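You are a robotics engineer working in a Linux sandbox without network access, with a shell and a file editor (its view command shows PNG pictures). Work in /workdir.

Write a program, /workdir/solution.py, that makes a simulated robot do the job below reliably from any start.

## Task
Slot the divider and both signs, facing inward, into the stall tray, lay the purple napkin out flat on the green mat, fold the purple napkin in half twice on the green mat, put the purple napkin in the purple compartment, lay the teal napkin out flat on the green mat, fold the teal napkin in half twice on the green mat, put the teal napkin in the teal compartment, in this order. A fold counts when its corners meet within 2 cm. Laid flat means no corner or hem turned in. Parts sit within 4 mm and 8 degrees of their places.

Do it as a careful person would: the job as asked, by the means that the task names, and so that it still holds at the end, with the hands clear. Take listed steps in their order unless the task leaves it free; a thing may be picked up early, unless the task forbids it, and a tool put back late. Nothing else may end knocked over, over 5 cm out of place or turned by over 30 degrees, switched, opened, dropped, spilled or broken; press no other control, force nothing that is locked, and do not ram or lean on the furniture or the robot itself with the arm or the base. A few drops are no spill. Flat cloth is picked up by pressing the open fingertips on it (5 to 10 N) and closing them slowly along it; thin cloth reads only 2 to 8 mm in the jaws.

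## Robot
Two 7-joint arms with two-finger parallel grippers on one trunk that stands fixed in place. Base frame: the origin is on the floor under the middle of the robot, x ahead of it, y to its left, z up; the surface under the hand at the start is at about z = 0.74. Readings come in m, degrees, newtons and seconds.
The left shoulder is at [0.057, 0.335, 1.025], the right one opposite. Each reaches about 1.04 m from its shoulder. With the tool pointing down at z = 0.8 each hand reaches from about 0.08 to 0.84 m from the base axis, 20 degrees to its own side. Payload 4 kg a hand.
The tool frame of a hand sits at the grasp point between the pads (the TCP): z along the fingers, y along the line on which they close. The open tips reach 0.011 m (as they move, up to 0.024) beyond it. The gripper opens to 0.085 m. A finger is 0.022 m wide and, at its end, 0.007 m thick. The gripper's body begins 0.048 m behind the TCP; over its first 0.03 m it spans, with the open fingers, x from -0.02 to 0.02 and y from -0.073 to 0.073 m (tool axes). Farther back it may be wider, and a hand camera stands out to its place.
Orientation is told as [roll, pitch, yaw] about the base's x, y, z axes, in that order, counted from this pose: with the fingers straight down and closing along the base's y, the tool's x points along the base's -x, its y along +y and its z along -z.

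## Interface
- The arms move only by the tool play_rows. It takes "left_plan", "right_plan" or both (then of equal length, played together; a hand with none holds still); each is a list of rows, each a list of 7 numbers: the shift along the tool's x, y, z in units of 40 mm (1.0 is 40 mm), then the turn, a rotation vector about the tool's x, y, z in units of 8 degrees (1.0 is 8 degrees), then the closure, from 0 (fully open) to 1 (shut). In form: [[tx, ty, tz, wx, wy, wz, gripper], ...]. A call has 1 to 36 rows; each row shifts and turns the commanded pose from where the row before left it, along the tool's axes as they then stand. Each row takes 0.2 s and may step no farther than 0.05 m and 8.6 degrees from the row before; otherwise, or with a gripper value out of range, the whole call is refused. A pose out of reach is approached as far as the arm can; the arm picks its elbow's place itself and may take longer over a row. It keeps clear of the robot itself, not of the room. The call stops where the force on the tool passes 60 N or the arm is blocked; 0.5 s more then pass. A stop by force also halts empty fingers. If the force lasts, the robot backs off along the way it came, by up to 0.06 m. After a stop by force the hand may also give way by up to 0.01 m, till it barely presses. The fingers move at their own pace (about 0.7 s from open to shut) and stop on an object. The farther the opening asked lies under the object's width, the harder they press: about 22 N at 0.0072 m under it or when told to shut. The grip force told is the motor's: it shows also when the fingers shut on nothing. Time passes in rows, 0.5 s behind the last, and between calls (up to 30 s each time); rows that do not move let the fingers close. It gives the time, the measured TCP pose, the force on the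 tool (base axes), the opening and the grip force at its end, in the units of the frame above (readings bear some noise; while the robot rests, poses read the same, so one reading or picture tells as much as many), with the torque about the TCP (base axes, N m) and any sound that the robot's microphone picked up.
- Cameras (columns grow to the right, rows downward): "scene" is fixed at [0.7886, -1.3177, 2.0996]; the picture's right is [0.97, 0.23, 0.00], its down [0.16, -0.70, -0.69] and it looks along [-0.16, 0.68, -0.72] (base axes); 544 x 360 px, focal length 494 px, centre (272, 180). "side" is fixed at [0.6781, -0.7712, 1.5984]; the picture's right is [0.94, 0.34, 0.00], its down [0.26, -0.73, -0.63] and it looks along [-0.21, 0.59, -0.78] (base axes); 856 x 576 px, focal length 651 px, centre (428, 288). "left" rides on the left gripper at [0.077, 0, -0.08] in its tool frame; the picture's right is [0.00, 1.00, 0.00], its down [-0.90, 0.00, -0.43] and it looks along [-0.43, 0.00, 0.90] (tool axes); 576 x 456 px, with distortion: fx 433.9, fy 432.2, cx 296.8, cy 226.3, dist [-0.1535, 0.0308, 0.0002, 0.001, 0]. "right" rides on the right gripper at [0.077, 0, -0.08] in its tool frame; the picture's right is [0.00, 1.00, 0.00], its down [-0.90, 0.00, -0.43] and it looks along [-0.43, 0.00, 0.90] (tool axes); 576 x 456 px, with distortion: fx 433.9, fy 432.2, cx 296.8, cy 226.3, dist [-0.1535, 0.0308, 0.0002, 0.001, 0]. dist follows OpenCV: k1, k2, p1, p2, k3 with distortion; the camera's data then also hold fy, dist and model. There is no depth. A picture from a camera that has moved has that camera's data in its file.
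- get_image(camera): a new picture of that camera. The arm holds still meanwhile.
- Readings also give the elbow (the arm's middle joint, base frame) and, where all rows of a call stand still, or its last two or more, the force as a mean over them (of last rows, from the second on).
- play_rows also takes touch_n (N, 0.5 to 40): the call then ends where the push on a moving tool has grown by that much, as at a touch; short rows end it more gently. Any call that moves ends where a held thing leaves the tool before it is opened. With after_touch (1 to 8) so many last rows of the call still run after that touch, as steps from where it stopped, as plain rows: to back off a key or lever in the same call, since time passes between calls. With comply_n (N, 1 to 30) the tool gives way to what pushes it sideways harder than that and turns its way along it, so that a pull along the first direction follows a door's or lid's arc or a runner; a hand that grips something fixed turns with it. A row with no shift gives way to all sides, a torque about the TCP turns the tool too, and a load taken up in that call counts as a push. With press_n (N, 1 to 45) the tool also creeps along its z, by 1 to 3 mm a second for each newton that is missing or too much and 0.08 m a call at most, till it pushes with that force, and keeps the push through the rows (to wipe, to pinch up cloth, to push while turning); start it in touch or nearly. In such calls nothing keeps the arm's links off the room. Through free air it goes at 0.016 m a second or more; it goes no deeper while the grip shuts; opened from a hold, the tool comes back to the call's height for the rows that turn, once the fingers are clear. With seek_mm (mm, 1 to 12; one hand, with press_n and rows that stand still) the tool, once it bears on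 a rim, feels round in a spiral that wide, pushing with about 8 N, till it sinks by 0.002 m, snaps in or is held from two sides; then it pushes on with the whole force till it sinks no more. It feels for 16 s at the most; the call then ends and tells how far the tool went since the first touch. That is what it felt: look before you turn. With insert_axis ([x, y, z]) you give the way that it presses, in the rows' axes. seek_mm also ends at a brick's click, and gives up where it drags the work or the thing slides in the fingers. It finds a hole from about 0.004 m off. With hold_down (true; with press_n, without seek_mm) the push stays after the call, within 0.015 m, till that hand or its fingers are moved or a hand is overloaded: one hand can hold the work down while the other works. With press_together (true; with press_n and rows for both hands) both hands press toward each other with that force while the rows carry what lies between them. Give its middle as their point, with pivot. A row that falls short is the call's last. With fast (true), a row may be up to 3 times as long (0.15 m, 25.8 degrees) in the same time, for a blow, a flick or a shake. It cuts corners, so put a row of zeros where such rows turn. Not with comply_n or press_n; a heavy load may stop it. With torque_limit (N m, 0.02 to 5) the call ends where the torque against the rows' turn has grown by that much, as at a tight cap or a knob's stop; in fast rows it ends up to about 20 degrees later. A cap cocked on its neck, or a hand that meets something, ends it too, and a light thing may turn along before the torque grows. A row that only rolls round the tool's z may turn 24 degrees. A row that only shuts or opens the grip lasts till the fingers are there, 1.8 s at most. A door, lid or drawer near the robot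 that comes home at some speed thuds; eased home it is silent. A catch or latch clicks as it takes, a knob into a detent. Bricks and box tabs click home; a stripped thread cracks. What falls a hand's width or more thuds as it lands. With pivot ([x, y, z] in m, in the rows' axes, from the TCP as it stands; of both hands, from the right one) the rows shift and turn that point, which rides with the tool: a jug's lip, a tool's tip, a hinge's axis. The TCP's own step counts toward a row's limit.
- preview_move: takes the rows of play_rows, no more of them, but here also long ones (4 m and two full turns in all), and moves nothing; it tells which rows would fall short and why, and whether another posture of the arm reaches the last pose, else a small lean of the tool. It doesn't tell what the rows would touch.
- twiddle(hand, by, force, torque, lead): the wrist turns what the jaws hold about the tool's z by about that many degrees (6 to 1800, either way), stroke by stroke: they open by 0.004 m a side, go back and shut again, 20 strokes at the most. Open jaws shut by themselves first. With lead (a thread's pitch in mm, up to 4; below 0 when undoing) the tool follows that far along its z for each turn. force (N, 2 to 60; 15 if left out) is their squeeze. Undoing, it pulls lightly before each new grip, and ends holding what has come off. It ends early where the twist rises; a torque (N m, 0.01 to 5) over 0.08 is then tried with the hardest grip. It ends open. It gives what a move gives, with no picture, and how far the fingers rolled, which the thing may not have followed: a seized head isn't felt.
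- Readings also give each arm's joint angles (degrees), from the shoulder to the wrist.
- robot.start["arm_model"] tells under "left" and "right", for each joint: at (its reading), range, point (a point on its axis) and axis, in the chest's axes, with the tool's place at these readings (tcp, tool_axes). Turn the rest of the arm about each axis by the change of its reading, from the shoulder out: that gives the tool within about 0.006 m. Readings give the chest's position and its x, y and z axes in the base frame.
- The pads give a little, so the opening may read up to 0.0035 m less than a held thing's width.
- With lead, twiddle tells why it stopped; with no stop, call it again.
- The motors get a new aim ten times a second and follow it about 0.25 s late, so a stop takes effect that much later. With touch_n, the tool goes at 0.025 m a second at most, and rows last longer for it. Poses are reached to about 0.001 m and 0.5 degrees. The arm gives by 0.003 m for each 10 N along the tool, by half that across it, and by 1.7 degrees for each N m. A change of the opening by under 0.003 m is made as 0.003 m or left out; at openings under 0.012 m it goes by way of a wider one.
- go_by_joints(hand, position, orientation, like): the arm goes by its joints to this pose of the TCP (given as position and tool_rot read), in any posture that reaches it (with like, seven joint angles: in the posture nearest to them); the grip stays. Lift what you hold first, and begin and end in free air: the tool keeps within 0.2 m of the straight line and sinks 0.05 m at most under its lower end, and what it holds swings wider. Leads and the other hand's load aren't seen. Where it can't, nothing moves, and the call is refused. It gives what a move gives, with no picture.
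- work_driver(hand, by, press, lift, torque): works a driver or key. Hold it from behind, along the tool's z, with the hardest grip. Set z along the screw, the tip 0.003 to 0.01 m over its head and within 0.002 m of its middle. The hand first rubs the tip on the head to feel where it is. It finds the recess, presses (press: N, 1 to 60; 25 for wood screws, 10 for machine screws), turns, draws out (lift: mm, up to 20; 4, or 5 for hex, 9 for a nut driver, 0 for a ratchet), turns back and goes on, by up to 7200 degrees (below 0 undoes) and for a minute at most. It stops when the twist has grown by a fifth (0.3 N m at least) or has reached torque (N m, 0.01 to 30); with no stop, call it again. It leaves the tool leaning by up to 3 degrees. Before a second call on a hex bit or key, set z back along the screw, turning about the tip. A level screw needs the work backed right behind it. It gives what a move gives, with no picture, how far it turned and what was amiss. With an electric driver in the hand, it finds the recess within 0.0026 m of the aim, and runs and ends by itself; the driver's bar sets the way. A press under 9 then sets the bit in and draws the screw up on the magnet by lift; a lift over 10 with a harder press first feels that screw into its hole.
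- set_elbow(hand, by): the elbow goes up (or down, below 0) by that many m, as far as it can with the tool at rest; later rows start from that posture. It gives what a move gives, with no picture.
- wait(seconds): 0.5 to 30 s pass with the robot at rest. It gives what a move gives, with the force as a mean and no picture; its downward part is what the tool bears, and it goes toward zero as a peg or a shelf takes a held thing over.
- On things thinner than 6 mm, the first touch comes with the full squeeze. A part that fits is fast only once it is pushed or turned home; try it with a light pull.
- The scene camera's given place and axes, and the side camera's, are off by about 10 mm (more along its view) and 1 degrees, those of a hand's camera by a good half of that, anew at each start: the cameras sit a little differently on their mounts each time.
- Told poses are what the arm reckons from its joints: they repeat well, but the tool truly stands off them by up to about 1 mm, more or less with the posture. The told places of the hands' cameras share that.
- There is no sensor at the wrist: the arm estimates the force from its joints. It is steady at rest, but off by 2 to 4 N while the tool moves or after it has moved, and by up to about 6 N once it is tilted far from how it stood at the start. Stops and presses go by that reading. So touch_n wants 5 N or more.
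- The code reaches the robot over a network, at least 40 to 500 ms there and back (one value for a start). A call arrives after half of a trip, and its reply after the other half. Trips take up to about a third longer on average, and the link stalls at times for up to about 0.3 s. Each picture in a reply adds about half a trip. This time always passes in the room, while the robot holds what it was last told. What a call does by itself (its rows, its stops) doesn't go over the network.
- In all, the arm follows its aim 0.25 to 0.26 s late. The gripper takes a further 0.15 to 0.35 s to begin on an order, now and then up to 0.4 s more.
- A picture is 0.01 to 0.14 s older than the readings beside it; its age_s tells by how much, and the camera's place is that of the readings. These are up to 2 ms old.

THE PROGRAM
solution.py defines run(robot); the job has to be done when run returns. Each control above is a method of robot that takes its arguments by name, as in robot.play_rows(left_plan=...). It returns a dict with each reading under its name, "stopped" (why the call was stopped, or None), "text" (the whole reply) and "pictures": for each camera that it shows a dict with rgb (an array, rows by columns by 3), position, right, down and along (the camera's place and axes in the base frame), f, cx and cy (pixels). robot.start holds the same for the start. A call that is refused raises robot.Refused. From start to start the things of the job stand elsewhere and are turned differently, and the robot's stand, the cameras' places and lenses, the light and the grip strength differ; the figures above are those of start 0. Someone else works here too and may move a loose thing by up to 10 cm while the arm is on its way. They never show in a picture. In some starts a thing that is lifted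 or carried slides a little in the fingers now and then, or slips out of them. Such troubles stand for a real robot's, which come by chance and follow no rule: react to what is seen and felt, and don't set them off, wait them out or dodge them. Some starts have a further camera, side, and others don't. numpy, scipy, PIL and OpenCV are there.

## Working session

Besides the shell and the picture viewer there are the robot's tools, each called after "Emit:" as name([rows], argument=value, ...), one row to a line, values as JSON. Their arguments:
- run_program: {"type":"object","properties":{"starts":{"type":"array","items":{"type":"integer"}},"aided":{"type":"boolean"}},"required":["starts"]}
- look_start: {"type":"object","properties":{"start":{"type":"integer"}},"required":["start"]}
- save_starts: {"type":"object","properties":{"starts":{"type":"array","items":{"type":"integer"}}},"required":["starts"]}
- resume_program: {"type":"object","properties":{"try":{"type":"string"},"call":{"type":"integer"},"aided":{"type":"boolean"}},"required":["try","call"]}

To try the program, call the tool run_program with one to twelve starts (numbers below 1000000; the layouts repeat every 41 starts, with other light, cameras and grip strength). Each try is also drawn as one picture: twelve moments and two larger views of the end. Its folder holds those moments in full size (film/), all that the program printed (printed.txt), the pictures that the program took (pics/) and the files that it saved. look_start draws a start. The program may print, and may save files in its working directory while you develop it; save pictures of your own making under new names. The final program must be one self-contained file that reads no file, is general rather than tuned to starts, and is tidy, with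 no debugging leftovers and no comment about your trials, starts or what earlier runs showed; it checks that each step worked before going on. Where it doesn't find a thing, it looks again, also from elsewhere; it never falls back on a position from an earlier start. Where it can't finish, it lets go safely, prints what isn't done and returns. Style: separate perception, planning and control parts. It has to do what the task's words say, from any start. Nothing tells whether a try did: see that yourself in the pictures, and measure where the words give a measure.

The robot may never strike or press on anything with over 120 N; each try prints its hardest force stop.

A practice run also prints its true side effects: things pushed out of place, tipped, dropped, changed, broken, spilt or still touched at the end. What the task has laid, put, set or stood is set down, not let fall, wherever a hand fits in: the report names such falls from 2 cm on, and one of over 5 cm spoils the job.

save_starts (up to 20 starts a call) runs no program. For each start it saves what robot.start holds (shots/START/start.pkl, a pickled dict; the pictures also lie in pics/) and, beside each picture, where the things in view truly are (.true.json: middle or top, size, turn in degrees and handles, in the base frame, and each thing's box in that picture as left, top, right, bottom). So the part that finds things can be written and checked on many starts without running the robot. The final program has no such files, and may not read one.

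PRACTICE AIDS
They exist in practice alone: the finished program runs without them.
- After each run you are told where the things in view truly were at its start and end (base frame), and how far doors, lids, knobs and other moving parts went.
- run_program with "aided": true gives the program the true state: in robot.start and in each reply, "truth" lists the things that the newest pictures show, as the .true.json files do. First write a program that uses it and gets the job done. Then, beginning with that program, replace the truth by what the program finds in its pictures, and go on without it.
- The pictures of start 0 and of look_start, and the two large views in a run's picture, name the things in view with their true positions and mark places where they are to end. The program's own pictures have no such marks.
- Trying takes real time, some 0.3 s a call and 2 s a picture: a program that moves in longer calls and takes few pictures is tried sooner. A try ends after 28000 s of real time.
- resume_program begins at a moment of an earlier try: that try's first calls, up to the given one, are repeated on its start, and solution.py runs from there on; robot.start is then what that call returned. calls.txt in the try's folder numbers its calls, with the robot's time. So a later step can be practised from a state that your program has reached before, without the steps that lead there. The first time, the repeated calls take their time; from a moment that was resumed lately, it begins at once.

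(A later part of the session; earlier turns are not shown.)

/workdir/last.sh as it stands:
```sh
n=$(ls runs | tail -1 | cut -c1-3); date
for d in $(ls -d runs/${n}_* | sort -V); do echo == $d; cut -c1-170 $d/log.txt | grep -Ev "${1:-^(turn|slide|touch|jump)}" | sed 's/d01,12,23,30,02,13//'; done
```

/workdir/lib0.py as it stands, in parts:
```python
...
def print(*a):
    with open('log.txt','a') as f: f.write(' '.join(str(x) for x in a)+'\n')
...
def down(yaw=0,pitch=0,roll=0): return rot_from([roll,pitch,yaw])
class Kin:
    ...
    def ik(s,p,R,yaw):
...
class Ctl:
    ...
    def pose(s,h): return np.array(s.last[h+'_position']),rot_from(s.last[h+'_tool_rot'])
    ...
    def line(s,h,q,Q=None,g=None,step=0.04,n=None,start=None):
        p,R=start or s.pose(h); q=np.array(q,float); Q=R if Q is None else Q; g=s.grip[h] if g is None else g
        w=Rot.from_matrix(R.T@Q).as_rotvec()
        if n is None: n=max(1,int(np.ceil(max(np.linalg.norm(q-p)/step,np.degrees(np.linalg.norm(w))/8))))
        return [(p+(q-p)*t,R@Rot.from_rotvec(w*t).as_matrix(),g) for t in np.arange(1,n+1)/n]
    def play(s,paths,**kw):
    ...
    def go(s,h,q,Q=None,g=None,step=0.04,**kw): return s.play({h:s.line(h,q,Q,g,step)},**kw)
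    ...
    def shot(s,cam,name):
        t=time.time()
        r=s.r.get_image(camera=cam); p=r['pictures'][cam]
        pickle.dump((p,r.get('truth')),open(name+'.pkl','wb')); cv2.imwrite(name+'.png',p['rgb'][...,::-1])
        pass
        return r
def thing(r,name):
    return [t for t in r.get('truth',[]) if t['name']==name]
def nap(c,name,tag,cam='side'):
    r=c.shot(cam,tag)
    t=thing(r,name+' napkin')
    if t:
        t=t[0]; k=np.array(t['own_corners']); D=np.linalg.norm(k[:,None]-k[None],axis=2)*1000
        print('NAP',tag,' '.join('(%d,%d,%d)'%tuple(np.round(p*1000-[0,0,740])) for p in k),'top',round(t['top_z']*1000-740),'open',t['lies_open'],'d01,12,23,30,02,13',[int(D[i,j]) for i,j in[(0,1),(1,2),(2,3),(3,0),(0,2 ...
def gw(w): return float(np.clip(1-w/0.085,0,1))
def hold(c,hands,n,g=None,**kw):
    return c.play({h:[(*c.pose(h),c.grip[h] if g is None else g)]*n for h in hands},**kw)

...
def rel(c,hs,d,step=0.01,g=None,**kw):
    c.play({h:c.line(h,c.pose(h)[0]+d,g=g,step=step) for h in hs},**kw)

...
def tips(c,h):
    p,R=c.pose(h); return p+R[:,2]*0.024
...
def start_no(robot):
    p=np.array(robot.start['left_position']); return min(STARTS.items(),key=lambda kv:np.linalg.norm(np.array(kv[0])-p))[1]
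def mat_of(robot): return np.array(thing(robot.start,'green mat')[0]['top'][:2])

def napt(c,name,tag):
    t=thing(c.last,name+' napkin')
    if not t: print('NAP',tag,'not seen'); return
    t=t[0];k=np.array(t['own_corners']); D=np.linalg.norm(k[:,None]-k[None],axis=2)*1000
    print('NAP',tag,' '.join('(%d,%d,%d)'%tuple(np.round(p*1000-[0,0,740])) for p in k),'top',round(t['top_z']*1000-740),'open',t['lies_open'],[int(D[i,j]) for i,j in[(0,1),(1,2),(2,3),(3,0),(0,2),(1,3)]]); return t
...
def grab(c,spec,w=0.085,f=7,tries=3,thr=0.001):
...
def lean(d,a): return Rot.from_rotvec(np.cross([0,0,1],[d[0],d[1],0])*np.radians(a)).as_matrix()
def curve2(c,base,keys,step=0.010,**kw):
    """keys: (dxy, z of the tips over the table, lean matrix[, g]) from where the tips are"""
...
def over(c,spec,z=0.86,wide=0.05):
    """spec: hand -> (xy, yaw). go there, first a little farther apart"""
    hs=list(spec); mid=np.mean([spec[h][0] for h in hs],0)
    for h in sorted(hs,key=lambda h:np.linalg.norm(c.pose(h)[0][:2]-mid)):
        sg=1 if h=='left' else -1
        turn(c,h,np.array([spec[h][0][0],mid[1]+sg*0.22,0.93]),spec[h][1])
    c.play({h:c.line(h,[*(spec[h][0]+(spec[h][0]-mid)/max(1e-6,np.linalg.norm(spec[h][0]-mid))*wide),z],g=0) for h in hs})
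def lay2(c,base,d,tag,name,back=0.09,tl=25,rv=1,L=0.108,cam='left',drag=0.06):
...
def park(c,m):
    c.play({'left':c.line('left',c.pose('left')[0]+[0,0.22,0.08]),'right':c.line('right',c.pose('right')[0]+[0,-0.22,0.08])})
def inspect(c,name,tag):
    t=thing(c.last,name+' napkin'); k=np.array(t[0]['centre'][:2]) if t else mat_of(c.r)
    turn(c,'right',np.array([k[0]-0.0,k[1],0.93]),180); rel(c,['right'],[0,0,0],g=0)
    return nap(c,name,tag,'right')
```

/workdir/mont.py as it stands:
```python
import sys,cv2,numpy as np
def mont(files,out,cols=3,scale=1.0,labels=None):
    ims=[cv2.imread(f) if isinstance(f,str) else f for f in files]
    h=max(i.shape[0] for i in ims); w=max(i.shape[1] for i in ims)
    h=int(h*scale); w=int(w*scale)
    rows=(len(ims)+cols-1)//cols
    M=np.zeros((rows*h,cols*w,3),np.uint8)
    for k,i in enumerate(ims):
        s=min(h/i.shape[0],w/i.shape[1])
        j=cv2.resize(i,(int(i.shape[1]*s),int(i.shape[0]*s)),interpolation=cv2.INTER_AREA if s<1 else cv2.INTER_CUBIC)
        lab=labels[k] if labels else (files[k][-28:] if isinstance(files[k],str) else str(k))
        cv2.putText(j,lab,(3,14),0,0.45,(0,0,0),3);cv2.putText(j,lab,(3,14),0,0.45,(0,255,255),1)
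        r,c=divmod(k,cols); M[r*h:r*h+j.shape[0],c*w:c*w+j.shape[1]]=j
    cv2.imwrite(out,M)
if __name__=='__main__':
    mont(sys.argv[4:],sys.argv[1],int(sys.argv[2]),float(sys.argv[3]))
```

View /workdir/runs/012_start5/film.png

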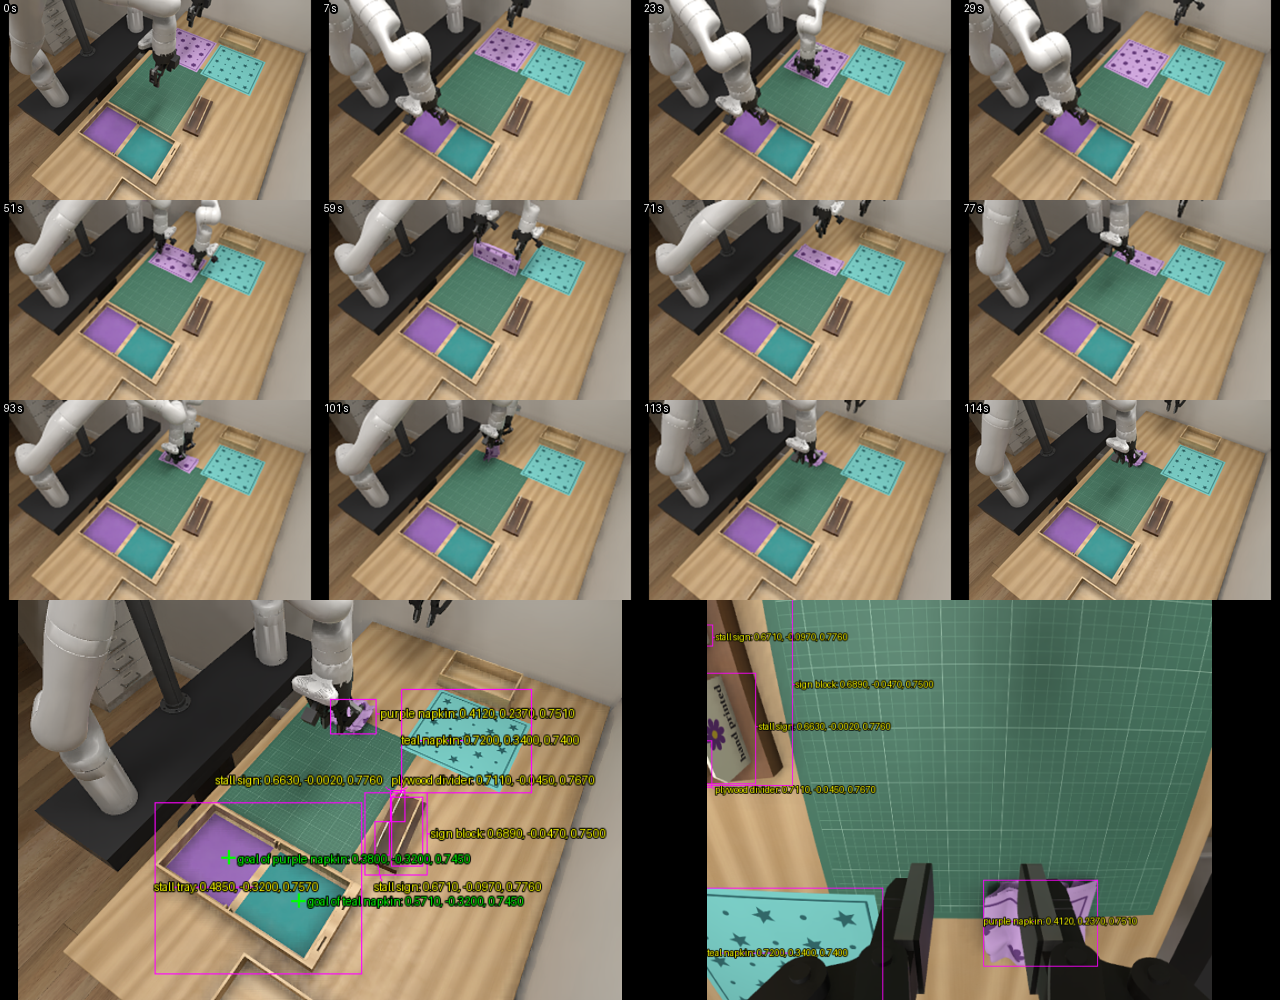

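```bash
cd /workdir
cat >> lib0.py <<'E'

def home(c,h,p,yaw):
    for k in range(2):
        q,e=c.kin[h].ik(np.array(p),down(yaw),yaw)
        c.last=c.r.go_by_joints(hand=h,position=[float(x) for x in p],orientation=[0.,0.,float((yaw+180)%360-180)],like=[float(x) for x in q])
        d=np.array(c.last[h+'_joint angles'])-q
        print('home',h,np.round(q),np.round(c.last[h+'_joint angles']),c.last['clock'])
        if abs(d).max()<40: break
def turn(c,h,p,yaw):
    p0,R=c.pose(h); q=c.last[h+'_joint angles']; sg=1 if h=='right' else -1
    y0=np.degrees(np.arctan2(-R[1,0],-R[0,0])); sh=np.array([0.06,0.33*-sg]); b=np.degrees(np.arctan2(*(p0[:2]-sh)[::-1]))
    est=180+b+sg*q[6]; y0+=360*np.round((est-y0)/360); w=Rot.from_matrix(R@down(y0).T).as_rotvec()
    n=int(max((abs(yaw-y0)+np.degrees(np.linalg.norm(w)))/8,np.linalg.norm(p-p0)/0.04))+1
    c.play({h:[(p0+(np.array(p)-p0)*t,Rot.from_rotvec(w*(1-t)).as_matrix()@down(y0+(yaw-y0)*t),c.grip[h]) for t in np.arange(1,n+1)/n]})
def close(c,hs,ws,f):
    ws=list(ws)
    for k in range(4):
        c.play({h:[(*c.pose(h),c.grip[h] if k==0 else gw(ws[0]))]*2+[(*c.pose(h),gw(w)) for w in ws] for h in hs},press_n=f)
        if not c.last['stopped']: break
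        now=max(c.last[h+'_grip_width'] for h in hs); ws=[w for w in ws if (w<now-0.002 if ws[-1]<ws[0] else w>now+0.002)] or ws[-1:]
    print('close',round(c.last['clock'],1),[c.last[h+'_grip_width'] for h in hs])
def slide(c,h,a,b,Ra,Rb=None,f=5,step=0.012):
    c.go(h,[*a,0.82],Ra,0); c.go(h,[*a,0.756]); hold(c,[h],5,press_n=f)
    c.play({h:[(*c.pose(h),0)]*4+c.line(h,[*b,c.pose(h)[0][2]],Rb,step=step)},press_n=f)
    c.go(h,[*b,0.85])
def prep(robot,dx=-0.01,dy=0):
    c=Ctl(robot); s=start_no(robot); m=mat_of(robot)
    t=thing(robot.start,'purple napkin')[0]; a=np.array(t['centre'][:2])
    home(c,'right',[m[0],m[1]-0.35,1.0],90)
    home(c,'left',[a[0]+0.03,a[1]-0.1,1.0],270)
    slide(c,'left',a+[0,-0.126],m+[dx,dy-0.126],down(270))
    c.go('left',[m[0],m[1]+0.2,0.9])
    return c,s,m,napt(c,'purple','d0')
def rep(c,name,tag,d=None,hs=None):
    t=thing(c.last,name+' napkin')
    if not t: print(tag,'not seen'); return
    t=t[0]; k=np.array(t['own_corners']); D=np.linalg.norm(k[:,None]-k[None],axis=2)*1000
    if d is None: o=k.mean(0); d=np.array([1.,0])
    else: o=np.mean([tips(c,h) for h in hs],0)
    u=(k[:,:2]-o[:2])@d*1000; v=(k[:,:2]-o[:2])@np.array([-d[1],d[0]])*1000
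    print(tag,' '.join('(%d,%d,%d)'%(a,b,z*1000-740) for a,b,z in zip(u,v,k[:,2])),'top',round(t['top_z']*1000-740),t['lies_open'],'MAX',int(D.max()) if D.max()<200 else np.sort(D[np.triu_indices(4,1)])[:2].astype(int)); return t
def goto(c,base,mid,z,a,d,step=0.012):
    now=np.mean([tips(c,h) for h in base],0)
    curve2(c,base,[(np.array(mid)-now[:2],z,lean(d,a))],step=step)
def safe(f):
    def g(robot):
        try: f(robot)
        except Exception:
            import traceback; print(traceback.format_exc()[-600:])
    return g
E
cat > ex10.py <<'E'
TR={'A':(25,25,0.15,0.09,0.008),'B':(0,20,0.15,0.09,0.008),'C':(25,25,0.09,0.07,0.008),'D':(25,25,0.15,0.09,0.035),'E':(50,50,0.15,0.09,0.008),'F':(50,50,0.09,0.07,0.02)}
@safe
def run(robot):
    c,s,m,t=prep(robot); x,y,_=t['centre']; n='purple'; ctr=np.array([x,y])
    two,w2,order={5:(1,.07,'ABCDA'),26:(1,.07,'BDCAB'),6:(1,.06,'DCBAD'),2:(0,.07,'AEFDA'),30:(0,.07,'EAFDE'),0:(0,.06,'FDAEF')}[s]
    d=np.array([1.,0]); e=np.array([0,1.]); spec={'left':(ctr+e*0.118,270),'right':(ctr-e*0.118,90)}
    over(c,spec,wide=0)
    base={h:down(spec[h][1]) for h in spec}
    if not grab(c,{h:(spec[h][0],base[h]) for h in spec},f=6): return
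    lay2(c,base,d,'d',n,rv=2,back=0.11)
    park(c,m); t=rep(c,n,'fold1')
    k=np.array(t['own_corners'])[:,:2]; ctr=k.mean(0)+d*0.06
    d2=np.array([0,-1.])
    if two:
        spec={'left':(ctr-d*0.047,0),'right':(ctr+d*0.047,180)}; sp={'left':-d,'right':d}; spl=7
        over(c,spec)
    else:
        spec={'right':(ctr-d*0.005,180)}; sp={'right':d}; spl=0; turn(c,'right',np.array([*ctr,0.9]),180)
    base={h:lean(sp[h],spl)@down(spec[h][1]) for h in spec}; H=list(base)
    if not grab(c,{h:(spec[h][0],base[h]) for h in spec},w2,f=6): return
    K=lambda s,z,a:(d2*s,z,lean(d2,a))
    for i,tr in enumerate(order):
        a0,a1,r1,r2,step=TR[tr]
        curve2(c,base,[K(0,0.06,0),K(0,0.15,0)],step=0.015)
        goto(c,base,[ctr[0],m[1]+0.19],0.15,a0,d2,step=0.02); hold(c,H,3)
        t=rep(c,n,tr+' hang',d2,H); L=0.15-(np.mean([k[2] for k in t['own_corners']])-0.74)
        if i==0: c.shot('side','e2')
        curve2(c,base,[K(0,L+0.012,a0),K(r1,L-0.035,(a0+a1)/2)],step=step); rep(c,n,tr+'  mid',d2,H)
        curve2(c,base,[K(r2,0.008,a1)],step=step); rep(c,n,tr+'  END',d2,H)
    c.shot('right','e4')
    rel(c,H,[0,0,0],g=gw(0.014)); rel(c,H,[*(d2*0.04),0.0],step=0.006)
    curve2(c,base,[K(0,0.04,a1/2),K(0,0.12,0)],step=0.03)
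    if two: park(c,m)
    t=inspect(c,n,'e7'); rep(c,n,'fold2')
    ctr=np.array(t['centre'][:2]); H=['right']
    if not grab(c,{'right':(ctr,down(180))},0.085 if s%2==0 else 0.06,f=6): return
    w=0.085 if s%2==0 else 0.06
    rep(c,n,'pinched'); g=np.array(thing(robot.start,'purple compartment')[0]['top'][:2])
    c.go('right',[*ctr,0.89],step=0.015); c.go('right',[*g,0.89],step=0.025); rep(c,n,'carried',d2,H); c.shot('side','f1'); c.shot('right','f2')
    c.go('right',[*g,0.775],step=0.015); hold(c,H,5,press_n=5); rep(c,n,'set')
    close(c,H,list(np.arange(0.013,w,0.004))+[w],5); c.shot('right','f3')
    c.go('right',[*g,0.92]); c.shot('right','f4'); rep(c,n,'final')
E
cat lib0.py ex10.py > solution.py
```

```text
(no output)
```

Emit:
run_program(starts=[5,26,6,2,30,0], aided=true)

```text
start 5: the program ran to its end; ended at 223 s after 81 calls; force stops 0; side effects: none; picture: runs/013_start5/film.png
truly, at the start (base frame, m): plywood divider middle [0.711, -0.045, 0.767], turned -85.0 degrees; stall sign middle [0.663, -0.002, 0.776], turned -85.0 degrees; stall sign middle [0.671, -0.097, 0.776], turned -85.0 degrees; purple napkin middle [0.42, 0.34, 0.74], its own corners [[0.28, 0.48, 0.74], [0.28, 0.2, 0.74], [0.56, 0.2, 0.74], [0.56, 0.48, 0.74]], 100% lying open; green mat top [0.45, 0.015, 0.74], turned -90.0 degrees; purple compartment top [0.38, -0.32, 0.745], turned -90.0 degrees; teal napkin middle [0.72, 0.34, 0.74], its own corners [[0.58, 0.48, 0.74], [0.58, 0.2, 0.74], [0.86, 0.2, 0.74], [0.86, 0.48, 0.74]], 100% lying open; teal compartment top [0.571, -0.32, 0.745], turned -90.0 degrees; sign block middle [0.689, -0.047, 0.75], turned -85.0 degrees; stall tray middle [0.485, -0.32, 0.757], turned -90.0 degrees
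truly, at the end (base frame, m): plywood divider middle [0.711, -0.045, 0.767], turned -85.0 degrees; stall sign middle [0.663, -0.002, 0.776], turned -85.0 degrees; stall sign middle [0.671, -0.097, 0.776], turned -85.0 degrees; purple napkin middle [0.383, -0.316, 0.751], its own corners [[0.317, -0.268, 0.759], [0.386, -0.32, 0.745], [0.338, -0.283, 0.748], [0.345, -0.279, 0.745]], 13% lying open; green mat top [0.45, 0.015, 0.74], turned -90.0 degrees; purple compartment top [0.381, -0.32, 0.745], turned -90.0 degrees; teal napkin middle [0.72, 0.34, 0.74], its own corners [[0.58, 0.48, 0.74], [0.58, 0.2, 0.74], [0.86, 0.2, 0.74], [0.86, 0.48, 0.74]], 100% lying open; teal compartment top [0.572, -0.32, 0.745], turned -90.0 degrees; stall tray middle [0.485, -0.32, 0.757], turned -90.0 degrees; sign block middle [0.689, -0.047, 0.75], turned -85.0 degrees

start 26: the program ran to its end; ended at 234 s after 82 calls; force stops 0; side effects: none; picture: runs/013_start26/film.png
truly, at the start (base frame, m): plywood divider middle [0.71, -0.046, 0.767], turned -89.0 degrees; stall sign middle [0.665, 0.001, 0.776], turned -89.0 degrees; stall sign middle [0.666, -0.095, 0.776], turned -89.0 degrees; purple napkin middle [0.42, 0.34, 0.74], its own corners [[0.28, 0.48, 0.74], [0.28, 0.2, 0.74], [0.56, 0.2, 0.74], [0.56, 0.48, 0.74]], 100% lying open; green mat top [0.45, 0.015, 0.74], turned -90.0 degrees; purple compartment top [0.381, -0.32, 0.745], turned -90.0 degrees; teal napkin middle [0.72, 0.34, 0.74], its own corners [[0.58, 0.48, 0.74], [0.58, 0.2, 0.74], [0.86, 0.2, 0.74], [0.86, 0.48, 0.74]], 100% lying open; teal compartment top [0.572, -0.32, 0.745], turned -90.0 degrees; stall tray middle [0.485, -0.32, 0.757], turned -90.0 degrees
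truly, at the end (base frame, m): plywood divider middle [0.71, -0.046, 0.767], turned -89.0 degrees; stall sign middle [0.665, 0.001, 0.776], turned -89.0 degrees; stall sign middle [0.666, -0.095, 0.776], turned -89.0 degrees; purple napkin middle [0.381, -0.314, 0.753], its own corners [[0.345, -0.271, 0.756], [0.296, -0.321, 0.745], [0.333, -0.278, 0.745], [0.339, -0.288, 0.749]], 12% lying open; green mat top [0.45, 0.015, 0.74], turned -90.0 degrees; purple compartment top [0.381, -0.32, 0.745], turned -90.0 degrees; teal napkin middle [0.72, 0.34, 0.74], its own corners [[0.58, 0.48, 0.74], [0.58, 0.2, 0.74], [0.86, 0.2, 0.74], [0.86, 0.48, 0.74]], 100% lying open; teal compartment top [0.572, -0.32, 0.745], turned -90.0 degrees; stall tray middle [0.485, -0.32, 0.757], turned -90.0 degrees; sign block middle [0.688, -0.046, 0.75], turned -89.0 degrees

start 6: the program ran to its end; ended at 229 s after 81 calls; force stops 0; side effects: none; picture: runs/013_start6/film.png
truly, at the start (base frame, m): plywood divider middle [0.662, -0.104, 0.767], turned -91.0 degrees; stall sign middle [0.619, -0.055, 0.776], turned -91.0 degrees; stall sign middle [0.617, -0.151, 0.776], turned -91.0 degrees; purple napkin middle [0.37, 0.29, 0.74], its own corners [[0.23, 0.43, 0.74], [0.23, 0.15, 0.74], [0.51, 0.15, 0.74], [0.51, 0.43, 0.74]], 100% lying open; green mat top [0.4, -0.035, 0.74], turned -90.0 degrees; purple compartment top [0.331, -0.37, 0.745], turned -90.0 degrees; teal napkin middle [0.67, 0.29, 0.74], its own corners [[0.53, 0.43, 0.74], [0.53, 0.15, 0.74], [0.81, 0.15, 0.74], [0.81, 0.43, 0.74]], 100% lying open; teal compartment top [0.522, -0.37, 0.745], turned -90.0 degrees; stall tray middle [0.435, -0.37, 0.757], turned -90.0 degrees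; sign block middle [0.64, -0.103, 0.75], turned -91.0 degrees
truly, at the end (base frame, m): plywood divider middle [0.662, -0.104, 0.767], turned -91.0 degrees; stall sign middle [0.619, -0.055, 0.776], turned -91.0 degrees; stall sign middle [0.617, -0.151, 0.776], turned -91.0 degrees; purple napkin middle [0.331, -0.367, 0.752], its own corners [[0.274, -0.317, 0.754], [0.27, -0.334, 0.753], [0.302, -0.33, 0.747], [0.282, -0.333, 0.748]], 12% lying open; green mat top [0.4, -0.035, 0.74], turned -90.0 degrees; purple compartment top [0.331, -0.37, 0.745], turned -90.0 degrees; teal napkin middle [0.67, 0.29, 0.74], its own corners [[0.53, 0.43, 0.74], [0.53, 0.15, 0.74], [0.81, 0.15, 0.74], [0.81, 0.43, 0.74]], 100% lying open; teal compartment top [0.522, -0.37, 0.745], turned -90.0 degrees; stall tray middle [0.435, -0.37, 0.757], turned -90.0 degrees; sign block middle [0.64, -0.103, 0.75], turned -91.0 degrees

start 2: the program ran to its end; ended at 204 s after 78 calls; force stops 0; side effects: none; picture: runs/013_start2/film.png
truly, at the start (base frame, m): plywood divider middle [0.657, -0.111, 0.767], turned -81.0 degrees; stall sign middle [0.606, -0.07, 0.776], turned -81.0 degrees; stall sign middle [0.62, -0.165, 0.776], turned -81.0 degrees; purple napkin middle [0.37, 0.29, 0.74], its own corners [[0.23, 0.43, 0.74], [0.23, 0.15, 0.74], [0.51, 0.15, 0.74], [0.51, 0.43, 0.74]], 100% lying open; green mat top [0.4, -0.035, 0.74], turned -90.0 degrees; purple compartment top [0.331, -0.37, 0.745], turned -90.0 degrees; teal napkin middle [0.67, 0.29, 0.74], its own corners [[0.53, 0.43, 0.74], [0.53, 0.15, 0.74], [0.81, 0.15, 0.74], [0.81, 0.43, 0.74]], 100% lying open; teal compartment top [0.522, -0.37, 0.745], turned -90.0 degrees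; stall tray middle [0.435, -0.37, 0.757], turned -90.0 degrees; sign block middle [0.635, -0.115, 0.75], turned -81.0 degrees
truly, at the end (base frame, m): plywood divider middle [0.657, -0.111, 0.767], turned -81.0 degrees; stall sign middle [0.606, -0.07, 0.776], turned -81.0 degrees; stall sign middle [0.62, -0.165, 0.776], turned -81.0 degrees; purple napkin middle [0.331, -0.37, 0.754], its own corners [[0.277, -0.325, 0.749], [0.284, -0.345, 0.745], [0.27, -0.338, 0.746], [0.288, -0.334, 0.745]], 12% lying open; green mat top [0.4, -0.035, 0.74], turned -90.0 degrees; purple compartment top [0.331, -0.37, 0.745], turned -90.0 degrees; teal napkin middle [0.67, 0.29, 0.74], its own corners [[0.53, 0.43, 0.74], [0.53, 0.15, 0.74], [0.81, 0.15, 0.74], [0.81, 0.43, 0.74]], 100% lying open; teal compartment top [0.522, -0.37, 0.745], turned -90.0 degrees; stall tray middle [0.435, -0.37, 0.757], turned -90.0 degrees; sign block middle [0.635, -0.115, 0.75], turned -81.0 degrees

start 30: the program ran to its end; ended at 194 s after 78 calls; force stops 0; side effects: none; picture: runs/013_start30/film.png
truly, at the start (base frame, m): plywood divider middle [0.662, -0.095, 0.767], turned -90.0 degrees; stall sign middle [0.618, -0.047, 0.776], turned -90.0 degrees; stall sign middle [0.618, -0.143, 0.776], turned -90.0 degrees; purple napkin middle [0.37, 0.29, 0.74], its own corners [[0.23, 0.43, 0.74], [0.23, 0.15, 0.74], [0.51, 0.15, 0.74], [0.51, 0.43, 0.74]], 100% lying open; green mat top [0.4, -0.035, 0.74], turned -90.0 degrees; purple compartment top [0.331, -0.37, 0.745], turned -90.0 degrees; teal napkin middle [0.67, 0.29, 0.74], its own corners [[0.53, 0.43, 0.74], [0.53, 0.15, 0.74], [0.81, 0.15, 0.74], [0.81, 0.43, 0.74]], 100% lying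 open; teal compartment top [0.522, -0.37, 0.745], turned -90.0 degrees; stall tray middle [0.435, -0.37, 0.757], turned -90.0 degrees; sign block middle [0.64, -0.095, 0.75], turned -90.0 degrees
truly, at the end (base frame, m): plywood divider middle [0.662, -0.095, 0.767], turned -90.0 degrees; stall sign middle [0.618, -0.047, 0.776], turned -90.0 degrees; stall sign middle [0.618, -0.143, 0.776], turned -90.0 degrees; purple napkin middle [0.332, -0.368, 0.753], its own corners [[0.28, -0.313, 0.745], [0.293, -0.34, 0.745], [0.271, -0.333, 0.749], [0.291, -0.328, 0.745]], 12% lying open; green mat top [0.4, -0.035, 0.74], turned -90.0 degrees; purple compartment top [0.331, -0.37, 0.745], turned -90.0 degrees; teal napkin middle [0.67, 0.29, 0.74], its own corners [[0.53, 0.43, 0.74], [0.53, 0.15, 0.74], [0.81, 0.15, 0.74], [0.81, 0.43, 0.74]], 100% lying open; teal compartment top [0.522, -0.37, 0.745], turned -90.0 degrees; stall tray middle [0.435, -0.37, 0.757], turned -90.0 degrees; sign block middle [0.64, -0.095, 0.75], turned -90.0 degrees

start 0: the program ran to its end; ended at 185 s after 78 calls; force stops 0; side effects: none; picture: runs/013_start0/film.png
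truly, at the start (base frame, m): plywood divider middle [0.717, -0.116, 0.767], turned -87.0 degrees; stall sign middle [0.671, -0.07, 0.776], turned -87.0 degrees; stall sign middle [0.675, -0.166, 0.776], turned -87.0 degrees; purple napkin middle [0.42, 0.29, 0.74], its own corners [[0.28, 0.43, 0.74], [0.28, 0.15, 0.74], [0.56, 0.15, 0.74], [0.56, 0.43, 0.74]], 100% lying open; green mat top [0.45, -0.035, 0.74], turned -90.0 degrees; purple compartment top [0.38, -0.37, 0.745], turned -90.0 degrees; teal napkin middle [0.72, 0.29, 0.74], its own corners [[0.58, 0.43, 0.74], [0.58, 0.15, 0.74], [0.86, 0.15, 0.74], [0.86, 0.43, 0.74]], 100% lying open; teal compartment top [0.571, -0.37, 0.745], turned -90.0 degrees; stall tray middle [0.485, -0.37, 0.757], turned -90.0 degrees
truly, at the end (base frame, m): plywood divider middle [0.717, -0.116, 0.767], turned -87.0 degrees; stall sign middle [0.671, -0.07, 0.776], turned -87.0 degrees; stall sign middle [0.675, -0.166, 0.776], turned -87.0 degrees; purple napkin middle [0.38, -0.365, 0.752], its own corners [[0.333, -0.319, 0.772], [0.342, -0.355, 0.745], [0.343, -0.337, 0.745], [0.356, -0.333, 0.745]], 11% lying open; green mat top [0.45, -0.035, 0.74], turned -90.0 degrees; purple compartment top [0.38, -0.37, 0.745], turned -90.0 degrees; teal napkin middle [0.72, 0.29, 0.74], its own corners [[0.58, 0.43, 0.74], [0.58, 0.15, 0.74], [0.86, 0.15, 0.74], [0.86, 0.43, 0.74]], 100% lying open; teal compartment top [0.571, -0.37, 0.745], turned -90.0 degrees; stall tray middle [0.485, -0.37, 0.757], turned -90.0 degrees; sign block middle [0.695, -0.117, 0.75], turned -87.0 degrees
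```

```bash
cd /workdir && ./last.sh '^(turn|slide|touch|jump|NAP|L )' | cut -c1-150
```

```text
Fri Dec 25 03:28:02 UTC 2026
== runs/013_start0
home right [ -8.  14.  -0.  99.  -0.  67. -82.] [-10.  15.  -3.  98.   1.  67. -83.] 3.6
home left [  20.   17.   -0.   95.   -0.   68. -110.] [  21.   17.    2.   95.   -0.   68. -109.] 17.7
close 53.2 [0.002, 0.0017]
fold1 (6,138,1) (-1,-140,1) (-9,-138,0) (4,140,0) top 16 0.43 MAX [3 8]
close 86.4 [0.002]
F hang (-32,-63,58) (-17,-46,37) (-17,-54,36) (-18,-49,39) top 165 0.09 MAX 30
F  mid (-75,-60,5) (-82,-44,0) (-84,-52,0) (-88,-46,0) top 87 0.16 MAX 19
F  END (-101,-62,2) (-110,-46,0) (-111,-53,1) (-115,-48,1) top 32 0.2 MAX 19
D hang (-28,-56,49) (-6,-41,34) (-4,-49,34) (-14,-47,34) top 169 0.08 MAX 30
D  mid (-73,-59,4) (-75,-45,0) (-79,-52,0) (-85,-49,0) top 97 0.15 MAX 16
D  END (-101,-61,2) (-102,-46,0) (-104,-53,1) (-112,-51,1) top 29 0.19 MAX 15
A hang (-28,-55,49) (-12,-46,42) (-12,-54,41) (-15,-45,34) top 171 0.08 MAX 22
A  mid (-76,-59,3) (-73,-49,1) (-79,-53,0) (-87,-48,0) top 94 0.15 MAX 15
A  END (-102,-60,2) (-99,-49,0) (-104,-52,1) (-113,-49,1) top 30 0.19 MAX 15
E hang (-30,-60,55) (-15,-51,47) (-14,-58,46) (-18,-48,38) top 166 0.09 MAX 24
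E  mid (-77,-60,2) (-77,-50,0) (-82,-56,0) (-90,-48,0) top 83 0.16 MAX 17
E  END (-103,-61,2) (-104,-50,0) (-107,-55,1) (-115,-49,1) top 29 0.18 MAX 17
F hang (-36,-60,54) (-18,-49,44) (-27,-57,44) (-28,-48,38) top 164 0.08 MAX 23
F  mid (-77,-61,3) (-77,-50,0) (-82,-55,0) (-91,-48,0) top 86 0.15 MAX 19
F  END (-103,-62,2) (-105,-50,0) (-107,-56,1) (-116,-49,1) top 26 0.19 MAX 18
fold2 (-8,-4,2) (3,-3,0) (-1,0,1) (5,8,1) top 24 0.19 MAX 19
close 167.3 [0.0024]
pinched (-4,0,18) (0,-6,0) (-2,3,1) (7,3,8) top 36 0.09 MAX 19
carried (-40,-41,115) (-16,-37,88) (-24,-37,88) (-28,-31,89) top 159 0.08 MAX 36
set (1,0,40) (-4,-10,10) (-2,3,5) (6,7,5) top 41 0.08 MAX 36
close 182.8 [0.0853]
final (-10,16,32) (-1,-19,5) (0,-1,5) (12,2,5) top 47 0.11 MAX 45
== runs/013_start2
home right [ -9.   8.  -0. 107.   0.  65. -81.] [ -8.   8.   2. 107.  -0.  65. -80.] 12.2
home left [  22.   11.   -0.  103.    0.   66. -112.] [  22.   11.    0.  103.    0.   66. -112.] 15.4
close 54.0 [0.0016, 0.0016]
fold1 (3,137,1) (-3,-142,1) (-11,-137,0) (11,141,0) top 14 0.45 MAX [8 9]
close 87.4 [0.002]
A hang (-33,-62,60) (7,-57,44) (7,-63,47) (-24,-49,48) top 174 0.08 MAX 44
A  mid (-76,-56,2) (-70,-61,0) (-80,-60,0) (-84,-42,0) top 89 0.17 MAX 23
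A  END (-101,-52,1) (-100,-52,0) (-105,-55,1) (-107,-38,1) top 33 0.19 MAX 17
E hang (-30,-66,65) (9,-51,41) (-6,-65,51) (-18,-53,52) top 175 0.1 MAX 49
E  mid (-72,-60,2) (-81,-54,0) (-78,-64,0) (-83,-45,0) top 87 0.17 MAX 19
E  END (-98,-60,1) (-105,-52,0) (-103,-62,1) (-106,-45,1) top 32 0.21 MAX 17
F hang (-26,-65,63) (5,-55,43) (-2,-66,52) (-18,-50,52) top 175 0.1 MAX 39
F  mid (-74,-60,3) (-79,-58,0) (-77,-68,0) (-84,-46,0) top 86 0.18 MAX 23
F  END (-98,-60,1) (-104,-54,0) (-101,-65,0) (-106,-46,1) top 32 0.2 MAX 19
D hang (-24,-62,56) (2,-55,42) (1,-68,48) (-18,-47,46) top 173 0.07 MAX 31
D  mid (-73,-62,2) (-77,-56,0) (-74,-68,1) (-80,-48,0) top 91 0.16 MAX 20
D  END (-101,-57,2) (-103,-49,2) (-101,-62,1) (-105,-43,2) top 32 0.2 MAX 19
A hang (-24,-61,56) (0,-53,42) (-7,-67,48) (-17,-46,46) top 174 0.07 MAX 29
A  mid (-72,-62,2) (-76,-55,0) (-73,-68,1) (-80,-47,0) top 90 0.16 MAX 22
A  END (-101,-57,1) (-103,-48,0) (-99,-62,0) (-105,-43,1) top 31 0.2 MAX 19
fold2 (-4,-2,1) (4,1,0) (-10,-2,0) (9,2,1) top 21 0.21 MAX 20
close 186.0 [0.0039]
pinched (-2,2,6) (2,-1,0) (-9,0,1) (8,-2,1) top 39 0.09 MAX 18
carried (-32,-51,109) (-23,-46,99) (-27,-59,103) (-22,-41,101) top 160 0.08 MAX 18
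set (-1,6,7) (2,-7,5) (-10,0,5) (7,0,6) top 47 0.09 MAX 18
close 201.8 [0.085]
final (-2,10,9) (4,-9,5) (-9,-2,6) (8,1,5) top 46 0.12 MAX 21
== runs/013_start5
home right [ -1.  14.  -0.  99.   0.  67. -89.] [  1.  14.   2. 100.  -0.  67. -88.] 12.4
home left [  13.   15.   -0.   98.   -0.   67. -103.] [  14.   15.    2.   97.   -0.   68. -102.] 24.6
close 58.9 [0.0016, 0.0016]
fold1 (-20,139,0) (-3,-138,0) (14,-139,0) (9,138,0) top 16 0.42 MAX [18 30]
close 109.8 [0.002, 0.002]
[112] r [0.4901, 0.0145, 0.9098] [0.4, -7.4, -179.9] F [0.3, -1.3, -0.2] w 0.002 err 0.0041 
A hang (-16,-86,50) (3,-78,48) (-1,-59,43) (-7,-60,49) top 173 0.07 MAX 31
A  mid (-85,-86,9) (-76,-80,12) (-80,-63,2) (-78,-59,1) top 91 0.16 MAX 29
A  END (-104,-85,15) (-92,-83,14) (-99,-62,1) (-103,-58,1) top 31 0.19 MAX 30
B hang (-6,-84,46) (6,-76,49) (3,-60,44) (-1,-57,46) top 174 0.05 MAX 27
B  mid (-82,-83,4) (-70,-78,11) (-73,-63,3) (-77,-54,0) top 94 0.14 MAX 29
B  END (-103,-85,13) (-89,-85,14) (-96,-63,3) (-103,-57,1) top 32 0.18 MAX 33
C hang (-20,-85,49) (6,-80,48) (-1,-60,44) (-8,-58,48) top 172 0.07 MAX 31
C  mid (-78,-86,0) (-55,-79,0) (-73,-64,1) (-77,-56,0) top 91 0.15 MAX 31
C  END (-103,-86,16) (-82,-86,8) (-96,-63,7) (-103,-57,6) top 30 0.19 MAX 35
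D hang (-21,-87,50) (18,-81,59) (4,-60,46) (-9,-60,48) top 172 0.07 MAX 41
D  mid (-79,-87,0) (-51,-89,5) (-72,-66,1) (-77,-57,0) top 88 0.15 MAX 41
D  END (-104,-85,15) (-81,-86,8) (-97,-63,6) (-103,-56,4) top 30 0.19 MAX 37
A hang (-14,-89,50) (15,-84,61) (-1,-60,46) (-5,-62,49) top 172 0.07 MAX 33
A  mid (-83,-87,0) (-59,-87,5) (-77,-64,1) (-82,-58,0) top 85 0.16 MAX 37
A  END (-102,-88,11) (-80,-87,4) (-96,-63,5) (-103,-58,4) top 30 0.19 MAX 37
fold2 (-17,-1,12) (-9,-10,2) (12,5,4) (15,5,3) top 18 0.21 MAX 34
close 206.0 [0.0024]
pinched (-11,6,16) (-13,-5,3) (9,0,4) (15,-2,3) top 34 0.12 MAX 30
carried (-44,-56,134) (3,0,26) (-19,-44,96) (-26,-40,106) top 156 0.1 MAX 130
set (-25,14,21) (38,-28,5) (-10,6,10) (-1,7,6) top 39 0.11 MAX 78
close 220.7 [0.0608]
final (-29,19,19) (39,-32,5) (-8,4,8) (-1,8,5) top 38 0.13 MAX 87
== runs/013_start6
home right [ -9.   8.  -0. 107.  -0.  65. -81.] [ -8.   8.   2. 107.  -1.  65. -80.] 12.2
home left [  22.   11.   -0.  103.    0.   66. -112.] [  22.   11.   -0.  103.    0.   66. -112.] 26.8
[40] l [0.3895, -0.1611, 0.8459] [0.1, 0.0, -89.7] F [1.3, 1.1, -1.4] w 0.0851 err 0.0041 
close 69.1 [0.0016, 0.0021]
fold1 (-11,139,1) (-9,-137,0) (22,-137,0) (-2,137,0) top 15 0.42 MAX [ 9 31]
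close 118.8 [0.0021, 0.0021]
[121] r [0.4367, -0.0335, 0.9094] [0.2, -7.2, 179.8] F [-2.8, 1.1, -2.8] w 0.0021 err 0.0045 
D hang (-35,-74,49) (18,-85,49) (-7,-43,25) (-33,-65,50) top 171 0.08 MAX 55
D  mid (-86,-71,4) (-61,-89,0) (-93,-38,1) (-83,-64,4) top 92 0.17 MAX 60
D  END (-110,-70,2) (-90,-87,0) (-114,-41,3) (-104,-65,1) top 30 0.2 MAX 51
C hang (-32,-72,48) (18,-80,49) (-22,-36,32) (-31,-63,49) top 171 0.08 MAX 62
C  mid (-82,-72,2) (-58,-86,0) (-88,-39,1) (-79,-64,2) top 92 0.16 MAX 55
C  END (-110,-71,6) (-88,-87,0) (-112,-41,5) (-105,-65,4) top 30 0.2 MAX 52
B hang (-29,-71,44) (17,-83,53) (-13,-37,32) (-26,-60,45) top 173 0.07 MAX 59
B  mid (-80,-71,0) (-53,-87,1) (-83,-40,1) (-76,-63,1) top 95 0.15 MAX 55
B  END (-111,-70,6) (-87,-88,0) (-111,-42,6) (-106,-64,5) top 31 0.2 MAX 52
A hang (-35,-73,50) (17,-78,50) (-26,-36,35) (-34,-64,51) top 171 0.08 MAX 62
A  mid (-82,-71,0) (-59,-87,1) (-87,-40,1) (-79,-64,1) top 89 0.16 MAX 54
A  END (-111,-69,4) (-88,-87,0) (-112,-41,4) (-106,-63,3) top 30 0.2 MAX 52
D hang (-35,-73,48) (8,-81,50) (-26,-37,35) (-34,-66,51) top 170 0.08 MAX 58
D  mid (-85,-71,2) (-59,-88,2) (-89,-41,1) (-81,-65,3) top 91 0.16 MAX 55
D  END (-110,-71,4) (-88,-87,0) (-111,-43,4) (-104,-65,3) top 29 0.2 MAX 49
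fold2 (-5,3,0) (-20,-14,0) (24,10,1) (2,0,0) top 15 0.21 MAX 51
close 210.0 [0.0028]
pinched (-5,3,11) (-11,2,12) (18,-2,8) (-1,-2,7) top 32 0.09 MAX 30
carried (-35,-55,117) (-29,-62,105) (-30,-29,105) (-30,-48,113) top 155 0.09 MAX 33
set (-5,2,13) (-13,-1,15) (17,0,11) (0,-1,10) top 37 0.1 MAX 31
close 226.7 [0.0851]
final (-7,12,14) (-12,-5,13) (19,-1,7) (0,-4,8) top 35 0.13 MAX 32
== runs/013_start26
home right [ -1.  14.  -0.  99.   0.  67. -89.] [  0.  14.   2. 100.  -1.  67. -88.] 3.2
home left [  13.   15.   -0.   98.   -0.   67. -103.] [  14.   15.    2.   97.   -0.   67. -102.] 15.7
close 46.3 [0.0015, 0.0015]
fold1 (13,146,0) (-32,-126,11) (11,-149,0) (6,130,0) top 19 0.43 MAX [17 50]
[86] l [0.402, 0.0205, 0.7629] [0.0, -7.4, 0.0] F [0.8, 1.7, 0.6] w 0.0533 err 0.005 stopped in row 6 (right hand): the held thing left the tool; the 
[86] r [0.493, 0.0221, 0.7617] [0.1, -6.8, 179.6] F [0.4, -0.5, -0.4] w 0.0529 err 0.0048 stopped in row 6 (right hand): the held thing left the tool;
close 106.1 [0.0019, 0.0015]
[109] r [0.4934, 0.0219, 0.9095] [0.2, -7.2, -180.0] F [1.4, 0.2, -1.2] w 0.0015 err 0.0044 
B hang (-21,-46,47) (18,-97,65) (37,-64,33) (2,-48,54) top 173 0.12 MAX 67
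B  mid (-87,-53,5) (-40,-104,0) (-97,-63,0) (-74,-51,12) top 88 0.18 MAX 70
B  END (-106,-57,3) (-75,-102,3) (-117,-64,0) (-92,-57,4) top 29 0.23 MAX 56
D hang (-31,-45,50) (0,-94,62) (-10,-58,28) (-24,-51,58) top 170 0.08 MAX 59
D  mid (-81,-53,2) (-43,-101,0) (-95,-62,0) (-69,-53,3) top 86 0.18 MAX 65
D  END (-106,-54,2) (-78,-98,1) (-121,-60,0) (-93,-55,3) top 28 0.22 MAX 57
C hang (-27,-42,49) (1,-93,62) (-13,-57,27) (-21,-51,58) top 170 0.08 MAX 60
C  mid (-86,-51,3) (-47,-98,0) (-100,-59,0) (-73,-51,7) top 86 0.18 MAX 65
C  END (-107,-52,4) (-76,-98,2) (-121,-59,0) (-94,-52,4) top 29 0.22 MAX 59
A hang (-29,-43,48) (-7,-91,61) (-16,-57,27) (-26,-50,58) top 169 0.08 MAX 54
A  mid (-86,-52,4) (-46,-98,0) (-101,-59,0) (-74,-50,7) top 85 0.18 MAX 67
A  END (-106,-54,5) (-74,-99,1) (-120,-60,0) (-93,-53,5) top 29 0.22 MAX 60
B hang (-25,-46,47) (-6,-94,66) (-9,-58,28) (-16,-50,55) top 173 0.08 MAX 55
B  mid (-88,-49,4) (-47,-96,0) (-102,-54,0) (-75,-47,7) top 87 0.17 MAX 69
B  END (-107,-52,6) (-76,-98,2) (-121,-57,0) (-93,-52,5) top 30 0.21 MAX 60
fold2 (11,4,7) (-33,-21,0) (8,22,0) (14,-4,6) top 20 0.23 MAX 60
close 215.6 [0.0037]
pinched (21,4,3) (-33,-18,0) (2,19,0) (9,-6,1) top 34 0.11 MAX 59
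[219] r [0.4378, 0.0022, 0.8858] [-0.1, 0.2, -179.9] F [0.1, 0.0, 0.3] w 0.0037 err 0.0044 
carried (-29,-32,123) (-15,-84,115) (-9,-48,84) (-14,-42,115) top 160 0.09 MAX 54
set (19,5,18) (-33,-24,5) (6,21,7) (8,-2,7) top 39 0.1 MAX 62
close 232.2 [0.0851]
final (16,18,16) (-32,-31,5) (4,11,5) (10,1,9) top 42 0.12 MAX 70
== runs/013_start30
home right [ -9.   8.  -0. 107.   0.  65. -81.] [ -7.   8.   3. 107.  -1.  65. -80.] 12.1
home left [  22.   11.   -0.  103.    0.   66. -112.] [  23.   11.    1.  103.    0.   66. -112.] 16.4
close 47.8 [0.0016, 0.0016]
fold1 (2,139,0) (-3,-139,0) (-5,-138,0) (7,139,0) top 15 0.43 MAX [2 5]
close 80.3 [0.002]
E hang (-22,-47,54) (10,-52,43) (8,-58,45) (-13,-42,48) top 173 0.1 MAX 35
E  mid (-83,-49,0) (-75,-58,1) (-78,-59,0) (-84,-42,0) top 88 0.16 MAX 18
E  END (-106,-48,6) (-106,-51,6) (-104,-58,8) (-107,-43,4) top 26 0.2 MAX 15
A hang (-17,-46,48) (-2,-49,41) (-4,-58,44) (-8,-41,43) top 173 0.08 MAX 18
A  mid (-81,-48,0) (-77,-50,1) (-78,-57,1) (-80,-41,0) top 94 0.15 MAX 16
A  END (-106,-48,3) (-104,-47,2) (-103,-57,3) (-106,-42,2) top 31 0.19 MAX 15
F hang (-17,-46,51) (-1,-47,39) (0,-57,43) (-14,-41,46) top 172 0.09 MAX 21
F  mid (-81,-43,0) (-80,-50,2) (-78,-59,4) (-81,-40,0) top 91 0.16 MAX 19
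F  END (-107,-49,1) (-108,-49,0) (-103,-61,1) (-108,-43,1) top 27 0.2 MAX 18
D hang (-16,-46,47) (-4,-47,39) (-5,-58,43) (-7,-40,43) top 172 0.08 MAX 18
D  mid (-83,-47,0) (-79,-48,1) (-77,-59,3) (-81,-42,0) top 93 0.15 MAX 17
D  END (-106,-50,1) (-105,-46,1) (-100,-61,0) (-107,-45,1) top 30 0.19 MAX 17
E hang (-22,-47,50) (-1,-43,38) (-3,-59,44) (-19,-41,45) top 170 0.09 MAX 24
E  mid (-81,-47,0) (-82,-44,1) (-77,-59,4) (-81,-39,1) top 90 0.16 MAX 20
E  END (-106,-53,0) (-108,-47,1) (-100,-63,0) (-107,-44,1) top 26 0.19 MAX 20
fold2 (1,1,1) (3,1,0) (-11,-5,0) (6,1,1) top 17 0.2 MAX 19
close 174.6 [0.0036]
pinched (2,4,1) (4,-1,0) (-11,-1,5) (6,-1,1) top 38 0.09 MAX 18
carried (-30,-48,106) (-23,-42,101) (-28,-59,113) (-26,-41,107) top 163 0.08 MAX 21
set (0,5,6) (8,-4,5) (-13,0,7) (5,0,5) top 43 0.09 MAX 22
close 192.0 [0.0852]
final (-3,15,5) (9,-11,5) (-12,-4,9) (7,0,5) top 39 0.12 MAX 29
```

```bash
cd /workdir && for s in 5 6 26 0; do echo == $s; grep -E '^(NAP d|L )' runs/013_start$s/log.txt | sed 's/d01,12,23,30,02,13//' | cut -c1-120; done; R=runs/013_start; python3 mont.py v/a.jpg 4 0.65 ${R}5/d4.png ${R}6/d4.png ${R}26/d4.png ${R}26/d6.png ${R}30/e4.png ${R}30/e7.png ${R}30/f3.png ${R}30/f4.png ${R}2/e7.png ${R}2/f2.png ${R}2/f4.png ${R}0/e7.png
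```

```text
== 5
NAP d0 (300,155,0) (301,-125,0) (581,-124,0) (580,156,0) top 0 open 1.0 [280, 280, 280, 280, 395, 395]
NAP d2 (334,156,35) (316,-120,34) (348,-123,36) (336,154,35) top 155 open 0.1  [276, 32, 277, 2, 279, 274]
L 0.101 [0.0016, 0.0016]
NAP d3 (378,156,0) (383,-122,0) (398,-124,0) (391,154,0) top 115 open 0.13 [278, 15, 278, 13, 280, 276]
NAP d4 (362,155,0) (382,-124,0) (397,-125,0) (392,153,0) top 29 open 0.38  [279, 15, 278, 30, 282, 277]
NAP d5 (362,155,0) (381,-124,0) (397,-125,0) (392,153,0) top 27 open 0.4  [279, 16, 278, 30, 282, 277]
NAP d6 (362,154,0) (379,-124,0) (397,-125,0) (392,153,0) top 16 open 0.42  [278, 18, 278, 30, 281, 277]
== 6
NAP d0 (249,106,0) (249,-174,0) (529,-174,0) (529,106,0) top 0 open 1.0 [279, 280, 279, 280, 395, 395]
NAP d2 (263,107,35) (276,-171,31) (299,-173,39) (288,105,35) top 149 open 0.11  [278, 24, 278, 25, 282, 276]
L 0.104 [0.0016, 0.0021]
NAP d3 (316,106,0) (320,-173,0) (352,-174,0) (337,105,0) top 110 open 0.14 [279, 32, 279, 21, 282, 278]
NAP d4 (317,104,1) (319,-172,0) (352,-172,0) (327,103,0) top 24 open 0.36  [276, 32, 276, 10, 278, 275]
NAP d5 (317,104,1) (319,-172,0) (352,-172,0) (327,103,0) top 21 open 0.41  [276, 32, 276, 10, 278, 275]
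NAP d6 (318,105,1) (320,-172,0) (352,-172,0) (327,103,0) top 15 open 0.42  [277, 31, 276, 9, 279, 275]
== 26
NAP d0 (300,155,0) (300,-125,0) (580,-124,0) (580,156,0) top 0 open 1.0 [280, 280, 280, 280, 395, 396]
NAP d2 (335,156,38) (330,-120,35) (331,-126,41) (335,152,33) top 160 open 0.08  [276, 8, 278, 6, 282, 272]
L 0.102 [0.0015, 0.0015]
NAP d3 (388,157,2) (384,-120,0) (399,-126,1) (386,153,0) top 120 open 0.1 [277, 16, 279, 4, 283, 273]
NAP d4 (384,155,0) (374,-121,8) (399,-128,0) (387,151,0) top 32 open 0.38  [276, 27, 279, 5, 283, 272]
NAP d5 (382,155,0) (368,-122,9) (398,-128,0) (388,151,0) top 35 open 0.39  [277, 31, 279, 7, 283, 273]
NAP d6 (400,168,0) (354,-105,11) (398,-128,0) (393,152,0) top 19 open 0.43  [277, 50, 280, 17, 296, 260]
== 0
NAP d0 (300,105,0) (301,-175,0) (581,-174,0) (580,106,0) top 0 open 1.0 [280, 280, 280, 280, 395, 395]
NAP d2 (321,106,37) (324,-171,35) (329,-171,26) (336,107,33) top 157 open 0.06  [277, 10, 278, 15, 277, 278]
L 0.109 [0.002, 0.0017]
NAP d3 (371,107,3) (361,-171,4) (354,-170,0) (376,109,0) top 117 open 0.17 [278, 8, 279, 6, 277, 280]
NAP d4 (370,108,1) (364,-171,1) (356,-169,0) (369,110,0) top 29 open 0.39  [279, 8, 279, 2, 277, 281]
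NAP d5 (370,108,1) (364,-171,1) (356,-169,0) (369,110,0) top 27 open 0.41  [279, 8, 279, 2, 277, 281]
NAP d6 (371,108,1) (364,-171,1) (356,-169,0) (369,110,0) top 16 open 0.43  [279, 8, 279, 3, 277, 281]
```

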